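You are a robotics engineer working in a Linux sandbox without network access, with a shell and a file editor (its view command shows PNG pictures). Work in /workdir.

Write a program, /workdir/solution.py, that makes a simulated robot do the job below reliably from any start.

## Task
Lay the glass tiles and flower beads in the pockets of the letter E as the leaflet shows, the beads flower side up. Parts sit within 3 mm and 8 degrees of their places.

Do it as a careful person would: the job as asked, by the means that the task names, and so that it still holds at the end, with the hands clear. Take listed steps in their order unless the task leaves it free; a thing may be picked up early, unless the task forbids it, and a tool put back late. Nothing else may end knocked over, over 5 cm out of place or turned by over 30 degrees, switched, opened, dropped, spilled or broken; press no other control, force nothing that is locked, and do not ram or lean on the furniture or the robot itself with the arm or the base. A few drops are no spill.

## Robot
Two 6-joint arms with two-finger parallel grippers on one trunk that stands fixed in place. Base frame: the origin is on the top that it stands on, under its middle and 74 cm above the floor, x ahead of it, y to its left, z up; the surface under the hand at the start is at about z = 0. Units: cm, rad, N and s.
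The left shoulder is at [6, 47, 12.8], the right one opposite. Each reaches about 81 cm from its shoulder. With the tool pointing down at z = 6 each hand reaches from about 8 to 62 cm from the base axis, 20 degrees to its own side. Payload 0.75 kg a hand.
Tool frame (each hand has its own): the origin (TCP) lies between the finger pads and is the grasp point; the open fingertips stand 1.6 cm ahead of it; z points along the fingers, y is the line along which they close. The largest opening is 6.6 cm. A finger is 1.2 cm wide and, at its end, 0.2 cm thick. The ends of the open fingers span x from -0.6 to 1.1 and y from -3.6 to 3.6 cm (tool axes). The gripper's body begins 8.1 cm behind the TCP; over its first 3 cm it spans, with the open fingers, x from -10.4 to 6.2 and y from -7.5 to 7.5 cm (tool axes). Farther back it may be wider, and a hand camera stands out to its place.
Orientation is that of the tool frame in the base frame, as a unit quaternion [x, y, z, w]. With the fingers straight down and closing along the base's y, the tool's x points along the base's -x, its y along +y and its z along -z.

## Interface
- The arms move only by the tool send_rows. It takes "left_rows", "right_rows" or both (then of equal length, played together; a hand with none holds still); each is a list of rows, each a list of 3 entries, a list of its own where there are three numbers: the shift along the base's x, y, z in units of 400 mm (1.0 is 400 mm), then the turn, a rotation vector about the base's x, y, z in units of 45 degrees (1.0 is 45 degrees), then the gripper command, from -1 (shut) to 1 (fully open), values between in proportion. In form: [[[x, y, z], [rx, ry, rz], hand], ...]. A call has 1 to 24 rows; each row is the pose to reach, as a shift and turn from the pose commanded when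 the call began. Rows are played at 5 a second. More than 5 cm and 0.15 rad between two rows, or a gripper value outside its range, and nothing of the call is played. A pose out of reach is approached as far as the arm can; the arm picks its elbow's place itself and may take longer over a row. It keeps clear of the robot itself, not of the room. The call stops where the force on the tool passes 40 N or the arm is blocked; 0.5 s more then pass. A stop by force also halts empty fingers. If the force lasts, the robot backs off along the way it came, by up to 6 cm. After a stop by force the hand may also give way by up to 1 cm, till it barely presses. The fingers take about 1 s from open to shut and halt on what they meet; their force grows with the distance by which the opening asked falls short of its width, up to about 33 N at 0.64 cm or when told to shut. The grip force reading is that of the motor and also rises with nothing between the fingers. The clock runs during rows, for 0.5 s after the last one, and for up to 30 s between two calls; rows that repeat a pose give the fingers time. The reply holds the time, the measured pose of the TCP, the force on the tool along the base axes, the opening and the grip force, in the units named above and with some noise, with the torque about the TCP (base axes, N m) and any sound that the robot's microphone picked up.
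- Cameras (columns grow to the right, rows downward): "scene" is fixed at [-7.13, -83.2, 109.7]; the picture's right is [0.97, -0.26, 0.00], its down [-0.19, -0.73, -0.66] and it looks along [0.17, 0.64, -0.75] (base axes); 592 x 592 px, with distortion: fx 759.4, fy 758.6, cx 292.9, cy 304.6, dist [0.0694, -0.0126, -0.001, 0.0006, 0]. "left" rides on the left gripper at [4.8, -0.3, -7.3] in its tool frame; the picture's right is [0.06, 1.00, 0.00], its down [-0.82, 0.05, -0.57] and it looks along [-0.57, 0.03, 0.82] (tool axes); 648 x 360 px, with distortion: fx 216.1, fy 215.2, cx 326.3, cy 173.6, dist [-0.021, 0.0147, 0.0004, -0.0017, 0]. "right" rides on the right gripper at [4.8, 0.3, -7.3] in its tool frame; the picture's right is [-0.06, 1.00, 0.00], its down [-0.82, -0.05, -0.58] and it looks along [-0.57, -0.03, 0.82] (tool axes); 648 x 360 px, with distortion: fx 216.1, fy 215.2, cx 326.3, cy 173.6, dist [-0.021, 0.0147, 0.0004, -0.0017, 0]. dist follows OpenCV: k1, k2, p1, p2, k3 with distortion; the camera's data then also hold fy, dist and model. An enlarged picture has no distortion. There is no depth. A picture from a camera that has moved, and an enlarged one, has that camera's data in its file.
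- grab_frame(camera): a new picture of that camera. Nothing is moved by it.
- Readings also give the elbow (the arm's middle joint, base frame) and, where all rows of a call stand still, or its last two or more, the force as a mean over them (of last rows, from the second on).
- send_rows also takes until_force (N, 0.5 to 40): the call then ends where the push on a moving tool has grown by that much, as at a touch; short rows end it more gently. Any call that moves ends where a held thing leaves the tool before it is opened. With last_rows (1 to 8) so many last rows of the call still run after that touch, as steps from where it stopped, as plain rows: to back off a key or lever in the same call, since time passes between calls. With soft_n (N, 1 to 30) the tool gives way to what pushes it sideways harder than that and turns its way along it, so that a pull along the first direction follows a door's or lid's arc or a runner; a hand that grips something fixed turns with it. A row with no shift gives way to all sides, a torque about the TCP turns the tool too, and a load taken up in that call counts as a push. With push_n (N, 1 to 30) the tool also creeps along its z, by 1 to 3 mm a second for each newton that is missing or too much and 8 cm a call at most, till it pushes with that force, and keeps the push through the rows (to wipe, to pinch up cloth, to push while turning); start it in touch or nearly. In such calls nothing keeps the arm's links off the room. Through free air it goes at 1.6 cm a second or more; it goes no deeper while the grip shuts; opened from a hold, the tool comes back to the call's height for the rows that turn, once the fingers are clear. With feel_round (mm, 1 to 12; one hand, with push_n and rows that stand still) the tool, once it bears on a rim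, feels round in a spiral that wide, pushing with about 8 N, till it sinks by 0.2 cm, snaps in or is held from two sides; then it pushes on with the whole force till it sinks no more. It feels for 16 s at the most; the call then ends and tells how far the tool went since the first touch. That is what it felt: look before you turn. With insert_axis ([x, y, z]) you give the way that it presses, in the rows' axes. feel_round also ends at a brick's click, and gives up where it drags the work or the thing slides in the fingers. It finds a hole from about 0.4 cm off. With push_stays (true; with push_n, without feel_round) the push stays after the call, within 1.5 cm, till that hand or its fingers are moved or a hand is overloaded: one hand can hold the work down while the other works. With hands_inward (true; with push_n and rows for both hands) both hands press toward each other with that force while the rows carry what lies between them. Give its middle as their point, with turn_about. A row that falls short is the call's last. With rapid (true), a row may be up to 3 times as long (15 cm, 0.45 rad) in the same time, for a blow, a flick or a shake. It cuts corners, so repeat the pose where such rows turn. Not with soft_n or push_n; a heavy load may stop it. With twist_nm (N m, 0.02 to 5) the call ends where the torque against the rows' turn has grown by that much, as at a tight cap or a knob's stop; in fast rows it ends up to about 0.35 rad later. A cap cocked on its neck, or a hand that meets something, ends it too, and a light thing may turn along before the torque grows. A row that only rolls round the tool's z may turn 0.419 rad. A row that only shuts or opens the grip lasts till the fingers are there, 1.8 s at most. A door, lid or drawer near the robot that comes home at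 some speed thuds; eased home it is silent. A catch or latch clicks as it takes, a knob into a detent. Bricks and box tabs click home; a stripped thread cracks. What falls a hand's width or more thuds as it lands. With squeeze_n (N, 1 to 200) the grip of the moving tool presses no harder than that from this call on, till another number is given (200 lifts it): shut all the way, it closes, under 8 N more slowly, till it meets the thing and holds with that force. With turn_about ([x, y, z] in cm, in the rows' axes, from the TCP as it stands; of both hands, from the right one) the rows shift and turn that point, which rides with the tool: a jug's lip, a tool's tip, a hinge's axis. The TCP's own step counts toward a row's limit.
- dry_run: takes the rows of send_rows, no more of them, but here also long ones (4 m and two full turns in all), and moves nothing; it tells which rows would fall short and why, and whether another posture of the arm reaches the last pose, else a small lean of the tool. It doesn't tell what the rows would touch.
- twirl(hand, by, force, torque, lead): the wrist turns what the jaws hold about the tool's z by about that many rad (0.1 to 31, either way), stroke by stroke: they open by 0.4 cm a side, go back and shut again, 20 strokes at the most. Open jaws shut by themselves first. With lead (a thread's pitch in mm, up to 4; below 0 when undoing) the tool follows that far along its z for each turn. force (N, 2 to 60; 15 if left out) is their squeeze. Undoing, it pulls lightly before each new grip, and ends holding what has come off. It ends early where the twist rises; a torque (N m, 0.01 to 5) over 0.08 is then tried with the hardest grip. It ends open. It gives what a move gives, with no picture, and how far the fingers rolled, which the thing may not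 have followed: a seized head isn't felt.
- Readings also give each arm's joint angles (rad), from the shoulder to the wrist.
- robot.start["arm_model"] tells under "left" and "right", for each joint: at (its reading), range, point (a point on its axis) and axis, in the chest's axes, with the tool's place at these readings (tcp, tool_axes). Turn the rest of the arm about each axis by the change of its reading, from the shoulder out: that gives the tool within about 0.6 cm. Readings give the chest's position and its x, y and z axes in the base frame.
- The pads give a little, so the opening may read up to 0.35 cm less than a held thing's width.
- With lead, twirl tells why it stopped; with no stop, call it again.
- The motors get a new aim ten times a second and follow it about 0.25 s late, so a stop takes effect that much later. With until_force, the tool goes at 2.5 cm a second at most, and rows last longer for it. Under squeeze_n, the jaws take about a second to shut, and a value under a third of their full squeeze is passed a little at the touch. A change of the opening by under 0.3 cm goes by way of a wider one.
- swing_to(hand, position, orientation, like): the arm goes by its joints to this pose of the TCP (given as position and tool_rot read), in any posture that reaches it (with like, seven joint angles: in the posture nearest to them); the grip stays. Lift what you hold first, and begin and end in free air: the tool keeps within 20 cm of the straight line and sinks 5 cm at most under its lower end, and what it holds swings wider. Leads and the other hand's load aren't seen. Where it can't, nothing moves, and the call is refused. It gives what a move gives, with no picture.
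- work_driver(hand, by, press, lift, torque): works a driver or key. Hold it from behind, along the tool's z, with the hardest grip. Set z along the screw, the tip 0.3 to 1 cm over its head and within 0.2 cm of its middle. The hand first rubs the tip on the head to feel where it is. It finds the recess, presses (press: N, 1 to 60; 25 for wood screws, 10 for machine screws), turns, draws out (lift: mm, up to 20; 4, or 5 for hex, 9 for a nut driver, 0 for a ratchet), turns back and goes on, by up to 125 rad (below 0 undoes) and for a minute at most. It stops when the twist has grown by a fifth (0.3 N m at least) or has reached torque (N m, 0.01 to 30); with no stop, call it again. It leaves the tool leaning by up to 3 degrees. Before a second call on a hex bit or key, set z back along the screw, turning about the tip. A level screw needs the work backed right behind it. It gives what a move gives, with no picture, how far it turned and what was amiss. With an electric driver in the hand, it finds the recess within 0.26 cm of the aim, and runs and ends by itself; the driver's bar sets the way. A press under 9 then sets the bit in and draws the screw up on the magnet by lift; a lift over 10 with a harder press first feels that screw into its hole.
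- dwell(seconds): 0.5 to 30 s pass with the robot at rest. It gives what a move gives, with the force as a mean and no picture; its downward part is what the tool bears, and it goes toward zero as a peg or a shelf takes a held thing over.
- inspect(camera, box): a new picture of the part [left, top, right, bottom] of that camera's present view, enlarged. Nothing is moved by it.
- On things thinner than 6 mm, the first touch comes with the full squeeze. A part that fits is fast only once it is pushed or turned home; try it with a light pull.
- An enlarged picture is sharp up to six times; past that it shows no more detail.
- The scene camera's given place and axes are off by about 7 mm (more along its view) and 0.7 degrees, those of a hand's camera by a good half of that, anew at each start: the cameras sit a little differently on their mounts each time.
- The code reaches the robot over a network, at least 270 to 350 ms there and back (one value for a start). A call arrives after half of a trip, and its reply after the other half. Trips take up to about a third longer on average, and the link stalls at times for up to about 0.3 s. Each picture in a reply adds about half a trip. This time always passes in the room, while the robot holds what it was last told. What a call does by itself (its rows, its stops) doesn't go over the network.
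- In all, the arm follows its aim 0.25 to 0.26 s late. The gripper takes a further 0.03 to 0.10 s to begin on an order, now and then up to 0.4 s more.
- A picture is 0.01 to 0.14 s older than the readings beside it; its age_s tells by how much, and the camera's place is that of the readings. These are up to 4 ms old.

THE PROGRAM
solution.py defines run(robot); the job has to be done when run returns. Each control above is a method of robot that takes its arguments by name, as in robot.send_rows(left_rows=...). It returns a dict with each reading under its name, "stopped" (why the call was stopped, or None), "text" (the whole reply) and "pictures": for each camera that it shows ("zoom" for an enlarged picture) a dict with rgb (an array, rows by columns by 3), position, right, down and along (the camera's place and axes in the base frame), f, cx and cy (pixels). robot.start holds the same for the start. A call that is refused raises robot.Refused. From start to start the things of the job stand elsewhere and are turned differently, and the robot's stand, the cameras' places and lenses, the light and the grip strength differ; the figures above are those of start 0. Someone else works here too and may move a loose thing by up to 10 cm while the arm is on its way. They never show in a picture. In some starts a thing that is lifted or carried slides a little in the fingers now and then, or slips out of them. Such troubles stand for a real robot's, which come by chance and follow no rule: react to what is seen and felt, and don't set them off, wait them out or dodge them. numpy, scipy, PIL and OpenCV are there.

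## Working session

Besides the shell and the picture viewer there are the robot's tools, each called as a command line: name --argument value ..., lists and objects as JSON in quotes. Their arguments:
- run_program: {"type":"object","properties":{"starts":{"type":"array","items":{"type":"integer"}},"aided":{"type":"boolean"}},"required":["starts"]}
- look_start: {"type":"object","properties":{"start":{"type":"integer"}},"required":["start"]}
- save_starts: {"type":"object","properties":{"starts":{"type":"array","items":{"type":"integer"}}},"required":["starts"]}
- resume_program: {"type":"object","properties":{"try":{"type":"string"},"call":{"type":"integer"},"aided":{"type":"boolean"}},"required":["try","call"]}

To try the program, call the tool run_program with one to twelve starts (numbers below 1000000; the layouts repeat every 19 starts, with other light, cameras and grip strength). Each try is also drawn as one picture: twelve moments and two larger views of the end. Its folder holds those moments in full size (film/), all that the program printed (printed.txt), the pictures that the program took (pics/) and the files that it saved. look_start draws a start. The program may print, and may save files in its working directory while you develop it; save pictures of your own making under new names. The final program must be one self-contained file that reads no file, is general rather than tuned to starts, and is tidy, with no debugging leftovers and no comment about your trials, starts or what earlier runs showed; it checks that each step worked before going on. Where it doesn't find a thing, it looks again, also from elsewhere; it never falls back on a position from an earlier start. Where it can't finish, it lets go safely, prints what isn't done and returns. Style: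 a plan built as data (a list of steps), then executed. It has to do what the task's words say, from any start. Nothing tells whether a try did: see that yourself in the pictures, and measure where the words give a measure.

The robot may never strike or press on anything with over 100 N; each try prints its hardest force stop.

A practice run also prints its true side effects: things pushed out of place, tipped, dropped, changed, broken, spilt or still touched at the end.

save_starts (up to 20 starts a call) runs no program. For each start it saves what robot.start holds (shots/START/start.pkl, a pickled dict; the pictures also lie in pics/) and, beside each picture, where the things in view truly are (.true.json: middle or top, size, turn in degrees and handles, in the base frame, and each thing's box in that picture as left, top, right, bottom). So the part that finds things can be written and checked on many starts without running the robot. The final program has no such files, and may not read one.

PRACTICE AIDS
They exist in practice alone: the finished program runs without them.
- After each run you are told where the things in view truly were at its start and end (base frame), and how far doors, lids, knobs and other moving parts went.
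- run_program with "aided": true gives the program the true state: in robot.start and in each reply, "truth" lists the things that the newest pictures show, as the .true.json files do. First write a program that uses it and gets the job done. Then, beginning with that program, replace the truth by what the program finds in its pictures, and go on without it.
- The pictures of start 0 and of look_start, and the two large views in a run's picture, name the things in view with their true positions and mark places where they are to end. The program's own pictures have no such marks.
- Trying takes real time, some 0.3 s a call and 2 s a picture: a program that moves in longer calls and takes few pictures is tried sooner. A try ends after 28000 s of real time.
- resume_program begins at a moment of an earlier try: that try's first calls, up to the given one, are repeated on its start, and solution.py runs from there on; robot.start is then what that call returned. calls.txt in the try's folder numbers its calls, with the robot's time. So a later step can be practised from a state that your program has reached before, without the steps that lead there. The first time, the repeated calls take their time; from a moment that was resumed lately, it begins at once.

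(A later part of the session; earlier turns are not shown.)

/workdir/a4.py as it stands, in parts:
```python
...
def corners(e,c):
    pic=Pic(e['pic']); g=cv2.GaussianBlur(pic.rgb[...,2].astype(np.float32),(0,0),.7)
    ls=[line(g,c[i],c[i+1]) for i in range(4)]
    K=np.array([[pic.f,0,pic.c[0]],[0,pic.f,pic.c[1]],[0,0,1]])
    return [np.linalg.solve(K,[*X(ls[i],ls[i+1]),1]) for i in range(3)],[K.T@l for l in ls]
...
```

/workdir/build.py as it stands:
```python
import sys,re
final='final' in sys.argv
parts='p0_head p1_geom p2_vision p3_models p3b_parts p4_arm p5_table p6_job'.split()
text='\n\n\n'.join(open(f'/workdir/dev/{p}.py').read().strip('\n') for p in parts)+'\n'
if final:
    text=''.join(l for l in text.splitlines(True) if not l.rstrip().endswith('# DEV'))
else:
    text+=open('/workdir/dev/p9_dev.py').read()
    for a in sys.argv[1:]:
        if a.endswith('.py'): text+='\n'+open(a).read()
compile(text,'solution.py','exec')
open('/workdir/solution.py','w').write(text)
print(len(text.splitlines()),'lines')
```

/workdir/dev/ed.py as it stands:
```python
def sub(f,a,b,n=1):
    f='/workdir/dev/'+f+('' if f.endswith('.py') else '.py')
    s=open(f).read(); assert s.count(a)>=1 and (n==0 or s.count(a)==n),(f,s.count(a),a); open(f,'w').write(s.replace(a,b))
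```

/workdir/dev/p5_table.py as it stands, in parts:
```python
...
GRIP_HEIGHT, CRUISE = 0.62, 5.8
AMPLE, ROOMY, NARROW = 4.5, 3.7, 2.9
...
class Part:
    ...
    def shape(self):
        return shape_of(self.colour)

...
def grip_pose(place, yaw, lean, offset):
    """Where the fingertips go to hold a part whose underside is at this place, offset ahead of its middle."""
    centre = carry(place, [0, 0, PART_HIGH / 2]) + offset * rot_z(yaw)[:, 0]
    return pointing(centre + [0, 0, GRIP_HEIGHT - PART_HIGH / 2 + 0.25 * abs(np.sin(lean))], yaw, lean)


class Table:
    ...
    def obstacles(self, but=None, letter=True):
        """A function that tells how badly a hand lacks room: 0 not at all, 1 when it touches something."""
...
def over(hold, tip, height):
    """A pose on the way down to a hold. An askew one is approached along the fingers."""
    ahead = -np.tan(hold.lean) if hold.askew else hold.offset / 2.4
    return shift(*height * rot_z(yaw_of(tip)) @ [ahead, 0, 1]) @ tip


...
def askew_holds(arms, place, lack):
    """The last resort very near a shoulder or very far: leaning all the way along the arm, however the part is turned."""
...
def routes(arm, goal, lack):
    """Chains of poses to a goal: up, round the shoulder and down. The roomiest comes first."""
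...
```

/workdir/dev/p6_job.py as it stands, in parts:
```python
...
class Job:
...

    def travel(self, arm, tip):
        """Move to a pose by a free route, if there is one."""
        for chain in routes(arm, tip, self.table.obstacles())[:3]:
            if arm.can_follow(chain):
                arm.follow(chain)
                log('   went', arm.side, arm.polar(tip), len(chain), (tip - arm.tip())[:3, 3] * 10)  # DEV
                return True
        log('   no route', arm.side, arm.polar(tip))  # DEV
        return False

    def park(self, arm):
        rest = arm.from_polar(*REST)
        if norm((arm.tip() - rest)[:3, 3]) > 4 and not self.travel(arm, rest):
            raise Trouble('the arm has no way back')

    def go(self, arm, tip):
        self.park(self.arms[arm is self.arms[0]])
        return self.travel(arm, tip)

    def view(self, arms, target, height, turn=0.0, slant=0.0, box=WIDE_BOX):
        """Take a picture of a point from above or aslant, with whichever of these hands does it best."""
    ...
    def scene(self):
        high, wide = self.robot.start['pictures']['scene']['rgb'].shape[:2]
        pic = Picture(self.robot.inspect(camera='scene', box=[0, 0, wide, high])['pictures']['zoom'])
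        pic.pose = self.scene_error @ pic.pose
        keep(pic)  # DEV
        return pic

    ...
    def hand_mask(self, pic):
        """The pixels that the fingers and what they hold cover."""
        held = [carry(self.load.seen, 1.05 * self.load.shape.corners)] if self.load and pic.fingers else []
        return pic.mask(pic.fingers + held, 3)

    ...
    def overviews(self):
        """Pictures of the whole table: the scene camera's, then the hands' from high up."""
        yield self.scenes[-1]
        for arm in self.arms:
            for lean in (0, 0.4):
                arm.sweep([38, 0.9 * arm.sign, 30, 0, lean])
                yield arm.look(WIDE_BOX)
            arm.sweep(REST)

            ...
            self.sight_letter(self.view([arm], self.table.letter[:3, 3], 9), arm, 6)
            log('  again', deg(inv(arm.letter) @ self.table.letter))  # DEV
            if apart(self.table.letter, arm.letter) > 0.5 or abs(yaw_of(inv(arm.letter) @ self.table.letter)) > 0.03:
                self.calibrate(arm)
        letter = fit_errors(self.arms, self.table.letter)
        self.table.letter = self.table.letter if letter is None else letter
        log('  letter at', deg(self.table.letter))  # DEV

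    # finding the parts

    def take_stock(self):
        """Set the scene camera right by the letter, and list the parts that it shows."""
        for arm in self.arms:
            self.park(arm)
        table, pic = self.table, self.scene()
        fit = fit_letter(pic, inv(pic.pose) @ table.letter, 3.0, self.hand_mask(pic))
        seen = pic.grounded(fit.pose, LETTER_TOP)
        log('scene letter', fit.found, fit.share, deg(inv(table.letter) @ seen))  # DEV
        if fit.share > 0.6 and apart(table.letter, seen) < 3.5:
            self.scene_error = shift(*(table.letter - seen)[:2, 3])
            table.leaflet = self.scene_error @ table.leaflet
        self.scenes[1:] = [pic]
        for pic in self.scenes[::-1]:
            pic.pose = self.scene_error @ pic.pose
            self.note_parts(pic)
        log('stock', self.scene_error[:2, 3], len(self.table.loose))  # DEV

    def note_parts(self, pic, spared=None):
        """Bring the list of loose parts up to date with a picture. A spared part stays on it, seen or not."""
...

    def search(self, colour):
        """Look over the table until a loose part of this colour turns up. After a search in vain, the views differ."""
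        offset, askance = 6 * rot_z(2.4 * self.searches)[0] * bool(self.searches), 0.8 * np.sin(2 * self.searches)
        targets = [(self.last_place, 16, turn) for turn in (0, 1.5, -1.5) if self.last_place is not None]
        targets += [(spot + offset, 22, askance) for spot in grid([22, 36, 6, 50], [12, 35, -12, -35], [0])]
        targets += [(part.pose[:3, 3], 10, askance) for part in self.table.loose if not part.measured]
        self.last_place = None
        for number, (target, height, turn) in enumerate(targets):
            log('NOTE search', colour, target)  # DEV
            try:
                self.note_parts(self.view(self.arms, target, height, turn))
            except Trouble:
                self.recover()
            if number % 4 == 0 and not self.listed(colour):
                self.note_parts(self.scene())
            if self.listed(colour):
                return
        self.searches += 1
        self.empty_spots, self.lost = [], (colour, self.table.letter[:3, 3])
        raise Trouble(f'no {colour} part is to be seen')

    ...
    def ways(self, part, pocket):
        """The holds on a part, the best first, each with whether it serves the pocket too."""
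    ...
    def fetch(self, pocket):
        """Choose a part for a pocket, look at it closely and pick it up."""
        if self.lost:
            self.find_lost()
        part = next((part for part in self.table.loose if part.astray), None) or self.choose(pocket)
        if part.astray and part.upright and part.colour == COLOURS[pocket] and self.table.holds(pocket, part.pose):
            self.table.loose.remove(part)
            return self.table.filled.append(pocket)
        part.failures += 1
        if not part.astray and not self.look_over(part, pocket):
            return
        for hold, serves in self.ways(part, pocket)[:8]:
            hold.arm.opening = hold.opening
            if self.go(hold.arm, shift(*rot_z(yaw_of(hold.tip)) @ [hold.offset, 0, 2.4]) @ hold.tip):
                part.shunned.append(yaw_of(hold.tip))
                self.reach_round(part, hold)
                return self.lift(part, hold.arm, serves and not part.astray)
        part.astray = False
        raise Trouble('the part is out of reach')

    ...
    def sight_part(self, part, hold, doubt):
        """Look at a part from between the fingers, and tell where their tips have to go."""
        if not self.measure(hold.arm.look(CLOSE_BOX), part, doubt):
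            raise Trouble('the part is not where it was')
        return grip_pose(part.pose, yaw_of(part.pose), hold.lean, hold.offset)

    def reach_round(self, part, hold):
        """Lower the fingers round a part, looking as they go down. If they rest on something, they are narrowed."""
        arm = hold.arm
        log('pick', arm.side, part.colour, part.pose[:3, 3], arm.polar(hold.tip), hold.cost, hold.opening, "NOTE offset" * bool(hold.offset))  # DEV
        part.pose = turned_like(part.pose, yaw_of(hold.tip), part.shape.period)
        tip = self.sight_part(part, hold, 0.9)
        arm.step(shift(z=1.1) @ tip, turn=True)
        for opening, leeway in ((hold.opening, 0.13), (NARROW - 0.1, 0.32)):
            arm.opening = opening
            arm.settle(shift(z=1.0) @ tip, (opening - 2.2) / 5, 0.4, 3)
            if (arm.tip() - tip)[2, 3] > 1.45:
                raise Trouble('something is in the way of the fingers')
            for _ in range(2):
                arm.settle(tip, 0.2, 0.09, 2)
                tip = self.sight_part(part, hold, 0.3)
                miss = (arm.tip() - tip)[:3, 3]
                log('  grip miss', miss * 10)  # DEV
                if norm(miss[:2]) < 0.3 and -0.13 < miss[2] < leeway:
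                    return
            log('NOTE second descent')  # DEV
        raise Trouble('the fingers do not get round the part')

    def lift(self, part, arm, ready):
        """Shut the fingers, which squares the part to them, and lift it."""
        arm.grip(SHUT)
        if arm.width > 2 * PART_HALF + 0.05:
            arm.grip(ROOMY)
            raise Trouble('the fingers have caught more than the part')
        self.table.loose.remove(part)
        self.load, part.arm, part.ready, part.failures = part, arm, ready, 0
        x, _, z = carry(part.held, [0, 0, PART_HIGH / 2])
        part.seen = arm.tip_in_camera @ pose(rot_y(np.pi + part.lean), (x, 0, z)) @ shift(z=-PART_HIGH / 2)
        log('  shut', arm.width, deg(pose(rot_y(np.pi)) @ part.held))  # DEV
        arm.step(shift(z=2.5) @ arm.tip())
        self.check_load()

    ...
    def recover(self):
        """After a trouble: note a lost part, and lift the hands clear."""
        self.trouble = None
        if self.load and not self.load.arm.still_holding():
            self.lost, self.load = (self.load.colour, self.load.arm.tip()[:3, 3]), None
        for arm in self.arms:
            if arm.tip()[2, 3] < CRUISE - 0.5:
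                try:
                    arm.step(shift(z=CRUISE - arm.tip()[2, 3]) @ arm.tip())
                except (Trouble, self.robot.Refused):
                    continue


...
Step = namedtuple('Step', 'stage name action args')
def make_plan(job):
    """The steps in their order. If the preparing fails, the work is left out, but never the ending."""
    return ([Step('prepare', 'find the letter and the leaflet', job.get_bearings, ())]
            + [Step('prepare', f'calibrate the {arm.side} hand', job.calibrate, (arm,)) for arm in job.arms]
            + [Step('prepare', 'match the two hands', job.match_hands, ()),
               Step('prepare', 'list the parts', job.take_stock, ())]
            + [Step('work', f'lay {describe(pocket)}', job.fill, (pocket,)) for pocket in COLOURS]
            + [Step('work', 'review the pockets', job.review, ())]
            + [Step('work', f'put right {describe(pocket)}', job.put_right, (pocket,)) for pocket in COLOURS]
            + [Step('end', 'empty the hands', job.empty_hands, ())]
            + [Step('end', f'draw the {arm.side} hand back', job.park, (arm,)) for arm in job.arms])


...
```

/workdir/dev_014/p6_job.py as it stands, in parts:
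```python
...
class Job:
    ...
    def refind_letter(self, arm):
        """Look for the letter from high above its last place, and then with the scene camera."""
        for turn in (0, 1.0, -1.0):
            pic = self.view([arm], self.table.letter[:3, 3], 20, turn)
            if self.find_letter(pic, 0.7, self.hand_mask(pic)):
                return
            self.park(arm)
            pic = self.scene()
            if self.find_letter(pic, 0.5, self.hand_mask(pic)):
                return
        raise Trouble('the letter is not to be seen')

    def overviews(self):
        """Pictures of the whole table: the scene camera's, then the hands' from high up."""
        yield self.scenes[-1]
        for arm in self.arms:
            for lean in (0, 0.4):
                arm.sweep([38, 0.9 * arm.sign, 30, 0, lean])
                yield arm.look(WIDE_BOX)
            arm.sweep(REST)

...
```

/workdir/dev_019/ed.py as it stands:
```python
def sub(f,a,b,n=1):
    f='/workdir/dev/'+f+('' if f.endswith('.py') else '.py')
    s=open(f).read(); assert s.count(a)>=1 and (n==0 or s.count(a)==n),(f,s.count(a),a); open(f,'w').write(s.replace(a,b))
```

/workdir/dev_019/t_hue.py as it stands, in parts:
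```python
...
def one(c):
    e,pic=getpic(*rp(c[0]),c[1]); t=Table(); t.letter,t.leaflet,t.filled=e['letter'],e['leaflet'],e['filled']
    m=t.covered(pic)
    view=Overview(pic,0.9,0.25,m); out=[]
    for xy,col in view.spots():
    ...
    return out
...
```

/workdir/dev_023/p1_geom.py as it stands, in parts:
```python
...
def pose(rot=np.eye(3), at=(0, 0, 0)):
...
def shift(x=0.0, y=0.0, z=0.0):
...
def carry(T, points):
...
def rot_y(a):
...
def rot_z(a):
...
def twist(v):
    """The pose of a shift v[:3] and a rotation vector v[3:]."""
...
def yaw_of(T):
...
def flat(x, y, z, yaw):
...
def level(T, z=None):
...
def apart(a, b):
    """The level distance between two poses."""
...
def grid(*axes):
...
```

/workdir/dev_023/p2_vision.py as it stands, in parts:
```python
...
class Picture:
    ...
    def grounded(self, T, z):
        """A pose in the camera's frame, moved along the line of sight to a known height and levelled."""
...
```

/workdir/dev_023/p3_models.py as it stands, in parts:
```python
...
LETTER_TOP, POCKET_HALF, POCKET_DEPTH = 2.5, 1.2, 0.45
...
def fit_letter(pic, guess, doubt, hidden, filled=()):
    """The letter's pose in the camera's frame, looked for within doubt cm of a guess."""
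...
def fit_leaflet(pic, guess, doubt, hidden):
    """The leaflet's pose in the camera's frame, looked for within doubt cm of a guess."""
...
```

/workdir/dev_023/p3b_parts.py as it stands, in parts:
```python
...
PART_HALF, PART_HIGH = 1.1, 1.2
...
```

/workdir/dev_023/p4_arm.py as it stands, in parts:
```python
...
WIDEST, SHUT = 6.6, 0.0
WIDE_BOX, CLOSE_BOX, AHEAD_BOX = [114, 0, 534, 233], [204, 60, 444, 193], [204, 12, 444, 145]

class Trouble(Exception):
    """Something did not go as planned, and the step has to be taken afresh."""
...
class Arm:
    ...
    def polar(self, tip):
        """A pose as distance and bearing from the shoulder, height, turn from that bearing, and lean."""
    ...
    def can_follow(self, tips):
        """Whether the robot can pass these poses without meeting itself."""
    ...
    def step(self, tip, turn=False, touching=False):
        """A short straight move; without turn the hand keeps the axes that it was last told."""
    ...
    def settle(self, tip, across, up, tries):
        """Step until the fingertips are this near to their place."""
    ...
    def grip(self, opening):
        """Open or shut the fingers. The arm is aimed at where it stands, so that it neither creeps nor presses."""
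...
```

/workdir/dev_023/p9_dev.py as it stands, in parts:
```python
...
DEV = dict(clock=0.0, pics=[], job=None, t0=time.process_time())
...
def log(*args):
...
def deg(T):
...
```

```bash
cd /workdir && python3 - <<'E'
exec(open('dev/ed.py').read())
sub('p6_job','''    def travel(self, arm, tip):
        """Move to a pose by a free route, if there is one."""
        for chain in routes(arm, tip, self.table.obstacles())[:3]:
            if arm.can_follow(chain):''','''    def travel(self, arm, tip, *onward):
        """Move to a pose by a free route, if there is one and the onward poses are in reach from there."""
        for chain in routes(arm, tip, self.table.obstacles())[:3]:
            if arm.can_follow(chain + list(onward)):''')
sub('p6_job','''    def go(self, arm, tip):
        self.park(self.arms[arm is self.arms[0]])
        return self.travel(arm, tip)''','''    def go(self, arm, tip, *onward):
        self.park(self.arms[arm is self.arms[0]])
        return self.travel(arm, tip, *onward)''')
sub('p6_job','''        table, pic = self.table, self.scene()
        fit = fit_letter(pic, inv(pic.pose) @ table.letter, 3.0, self.hand_mask(pic))
        seen = pic.grounded(fit.pose, LETTER_TOP)
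        log('scene letter', fit.found, fit.share, deg(inv(table.letter) @ seen))  # DEV
        if fit.share > 0.6 and apart(table.letter, seen) < 3.5:
            self.scene_error = shift(*(table.letter - seen)[:2, 3])
            table.leaflet = self.scene_error @ table.leaflet
        self.scenes[1:] = [pic]
        for pic in self.scenes[::-1]:
            pic.pose = self.scene_error @ pic.pose
            self.note_parts(pic)
        log('stock', self.scene_error[:2, 3], len(self.table.loose))  # DEV
''','''        pic = self.scene()
        expected = inv(pic.pose) @ self.table.letter
        fit = fit_letter(pic, expected, 8.0, self.hand_mask(pic))
        turn = np.cross(*(T[:3, 3] / norm(T[:3, 3]) for T in (fit.pose, expected)))
        log('scene letter', fit.found, fit.share, deg(inv(self.table.letter) @ pic.grounded(fit.pose, LETTER_TOP)))  # DEV
        if fit.share > 0.6 and fit.found > 80 and norm(turn) < 0.06:
            self.scene_error = twist(np.r_[0, 0, 0, turn])
        self.scenes[1:] = [pic]
        for pic in self.scenes[::-1]:
            pic.pose = pic.pose @ self.scene_error
            self.note_parts(pic)
        log('stock', turn * 1000, len(self.table.loose))  # DEV
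''')
sub('p6_job',"pic.pose = self.scene_error @ pic.pose","pic.pose = pic.pose @ self.scene_error")
sub('p6_job','''    # finding the parts
''','''    def measure_leaflet(self):
        """Correct the leaflet's place with a hand's camera, in a view where the fingers leave its sides free."""
        table = self.table
        for (height, turn), arm in product(((22, -1.0), (28, -0.4), (28, -1.5)), self.arms):
            pic = self.view([arm], table.letter[:3, 3] + [6, 0, 0], height, turn * arm.sign, box=WHOLE_BOX)
            fit = fit_leaflet(pic, inv(pic.pose) @ table.leaflet, 15, self.hand_mask(pic))
            log('leaflet by hand', fit.found, fit.share, deg(inv(table.leaflet) @ pic.pose @ fit.pose))  # DEV
            if fit.found > 90 and fit.share > 0.65:
                table.leaflet = level(pic.pose @ fit.pose, 0)
                return
        raise Trouble('the edges of the leaflet are not to be seen')

    # finding the parts
''')
sub('p4_arm',"WIDE_BOX, CLOSE_BOX, AHEAD_BOX = [114, 0, 534, 233], [204, 60, 444, 193], [204, 12, 444, 145]",
 "WHOLE_BOX, WIDE_BOX = [0, 0, 648, 360], [114, 0, 534, 233]\nCLOSE_BOX, AHEAD_BOX = [204, 60, 444, 193], [204, 12, 444, 145]")
sub('p6_job','''    def search(self, colour):
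        """Look over the table until a loose part of this colour turns up. After a search in vain, the views differ."""
        offset, askance = 6 * rot_z(2.4 * self.searches)[0] * bool(self.searches), 0.8 * np.sin(2 * self.searches)
        targets = [(self.last_place, 16, turn) for turn in (0, 1.5, -1.5) if self.last_place is not None]
        targets += [(spot + offset, 22, askance) for spot in grid([22, 36, 6, 50], [12, 35, -12, -35], [0])]
        targets += [(part.pose[:3, 3], 10, askance) for part in self.table.loose if not part.measured]
        self.last_place = None
        for number, (target, height, turn) in enumerate(targets):
''','''    def lookouts(self):
        """Where a search looks, from what height and with what turn. After a search in vain, the views differ."""
        offset, askance = 6 * rot_z(2.4 * self.searches)[0] * bool(self.searches), 0.8 * np.sin(2 * self.searches)
        last_place, self.last_place = self.last_place, None
        yield from ((last_place, 16, turn) for turn in (0, 1.5, -1.5) if last_place is not None)
        yield from ((spot + offset, 22, askance) for spot in grid([22, 36, 6, 50], [12, 35, -12, -35], [0]))
        for part in sorted(self.table.loose, key=lambda part: part.colour != 'white'):      # glare can bleach any colour
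            if not part.measured:
                yield part.pose[:3, 3], 8, askance

    def search(self, colour):
        """Look over the table until a loose part of this colour turns up."""
        for number, (target, height, turn) in enumerate(self.lookouts()):
''')
sub('p6_job','''        for hold, serves in self.ways(part, pocket)[:8]:
            hold.arm.opening = hold.opening
            if self.go(hold.arm, shift(*rot_z(yaw_of(hold.tip)) @ [hold.offset, 0, 2.4]) @ hold.tip):
                part.shunned.append(yaw_of(hold.tip))
                self.reach_round(part, hold)
                return self.lift(part, hold.arm, serves and not part.astray)
''','''        last_resort = [(hold, False) for hold in askew_holds(self.arms, part.pose, self.table.obstacles(but=part))]
        for hold, serves in self.ways(part, pocket)[:8] + last_resort:
            hold.arm.opening = hold.opening
            a_little_nearer = shift(*rot_z(hold.arm.polar(hold.tip)[1]) @ [-0.3, 0, 0]) @ hold.tip
            if self.go(hold.arm, over(hold, hold.tip, 2.4), a_little_nearer):
                part.shunned.append(yaw_of(hold.tip))
                self.reach_round(part, hold)
                return self.lift(part, hold, serves and not part.astray)
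''')
sub('p6_job',"return grip_pose(part.pose, yaw_of(part.pose), hold.lean, hold.offset)","return grip_pose(part.pose, yaw_of(hold.tip if hold.askew else part.pose), hold.lean, hold.offset)")
sub('p6_job','''        arm.step(shift(z=1.1) @ tip, turn=True)
        for opening, leeway in ((hold.opening, 0.13), (NARROW - 0.1, 0.32)):
            arm.opening = opening
            arm.settle(shift(z=1.0) @ tip, (opening - 2.2) / 5, 0.4, 3)''','''        arm.step(over(hold, tip, 1.1), turn=True)
        for opening, leeway in ((hold.opening, 0.13), (AMPLE if hold.askew else NARROW - 0.1, 0.32)):
            arm.opening = opening
            arm.settle(over(hold, tip, 1.0), (opening - 2.2) / 5, 0.4, 3)''')
sub('p6_job','''"NOTE offset" * bool(hold.offset))''','''"NOTE offset" * bool(hold.offset), "NOTE askew" * hold.askew)''')
sub('p6_job','''    def lift(self, part, arm, ready):
        """Shut the fingers, which squares the part to them, and lift it."""
        arm.grip(SHUT)
        if arm.width > 2 * PART_HALF + 0.05:
            arm.grip(ROOMY)
            raise Trouble('the fingers have caught more than the part')
        self.table.loose.remove(part)
        self.load, part.arm, part.ready, part.failures = part, arm, ready, 0
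        x, _, z = carry(part.held, [0, 0, PART_HIGH / 2])
        part.seen = arm.tip_in_camera @ pose(rot_y(np.pi + part.lean), (x, 0, z)) @ shift(z=-PART_HIGH / 2)
        log('  shut', arm.width, deg(pose(rot_y(np.pi)) @ part.held))  # DEV
        arm.step(shift(z=2.5) @ arm.tip())
''','''    def lift(self, part, hold, ready):
        """Shut the fingers and lift the part. They square it to themselves, unless they catch it by its corners."""
        arm = hold.arm
        arm.grip(SHUT)
        too_wide = arm.width > 2 * PART_HALF + 0.05
        if too_wide and not hold.askew:
            arm.grip(ROOMY)
            raise Trouble('the fingers have caught more than the part')
        self.table.loose.remove(part)
        self.load, part.arm, part.ready, part.failures = part, arm, ready, 0
        x, _, z = carry(part.held, [0, 0, PART_HIGH / 2])
        skew = yaw_of(part.pose) - yaw_of(arm.tip()) if hold.askew and (too_wide or part.shape.round) else 0
        part.seen = arm.tip_in_camera @ pose(rot_y(np.pi + part.lean), (x, 0, z)) @ flat(0, 0, -PART_HIGH / 2, skew)
        log('  shut', arm.width, deg(pose(rot_y(np.pi)) @ part.held))  # DEV
        arm.step(over(hold, arm.tip(), 2.5))
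''')
sub('p6_job','''        for arm in self.arms:
            if arm.tip()[2, 3] < CRUISE - 0.5:
                try:
                    arm.step(shift(z=CRUISE - arm.tip()[2, 3]) @ arm.tip())
''','''        for arm, straight_up in product(self.arms, (True, False)):
            tip, rise = arm.tip(), CRUISE - arm.tip()[2, 3]
            if rise > (0.5 if straight_up else 1.2):
                try:
                    arm.step(shift(z=rise) @ tip if straight_up else tip @ shift(z=-rise))
''')
sub('p6_job',"lift the hands clear.","lift the hands clear, straight up or else along the fingers.")
sub('p6_job','''            + [Step('prepare', 'match the two hands', job.match_hands, ()),
               Step('prepare', 'list the parts', job.take_stock, ())]''','''            + [Step('prepare', 'match the two hands', job.match_hands, ()),
               Step('work', 'measure the leaflet', job.measure_leaflet, ()),
               Step('work', 'list the parts', job.take_stock, ())]''')
E
python3 build.py; grep -n "def lean" -B2 -A10 dev/p5_table.py
```

```text
1865 lines
34-
35-    @property
36:    def lean(self):
37-        """The lean of the holding hand at which it is level."""
38-        return np.arctan2(-self.held[0, 2], -self.held[2, 2])
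39-
40-    def held_well(self):
41-        """Whether the hand stays clear of the letter when it sets the part into a pocket."""
42-        lowest = carry(inv(self.held), hand_points(2 * PART_HALF)[0])[:, 2].min()
43-        return lowest > POCKET_DEPTH - 0.2 and LEAN_RANGE[0] - 0.08 < self.lean < LEAN_RANGE[1]
44-
45-    def shuns(self, hold):
46-        """How often the fingers have failed to close on it from about this direction."""
```

```bash
cd /workdir && python3 build.py && wc -l solution.py dev/p*.py && ls runs | tail -5 && python3 dev/lint.py | head -20
```

```text
1865 lines
  1865 solution.py
    14 dev/p0_head.py
    76 dev/p1_geom.py
   137 dev/p2_vision.py
   127 dev/p3_models.py
   309 dev/p3b_parts.py
   227 dev/p4_arm.py
   257 dev/p5_table.py
   673 dev/p6_job.py
    44 dev/p9_dev.py
    37 dev/probe_fr.py
    13 dev/probe_mount.py
    25 dev/probe_sh.py
    34 dev/probe_sh2.py
  3838 total
025_start1011
025_start29
025_start3012
025_start34
025_start5031
unused local lambda T
unused local finger_bodies width
unused local fit_fingers guess
unused local lambda T
unused local fit_lying shape
unused local fit_lying hidden
unused local fit_anyhow ranges
unused local spots step
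unused local letter_guesses pale
unused local sweep goal
unused local sweep start
unused local misses back
unused local hand_points opening
unused local places colour
unused local obstacles letter
unused local routes lack
unused local routes lift
unused local routes inner
unused local routes outer
unused local view target
```

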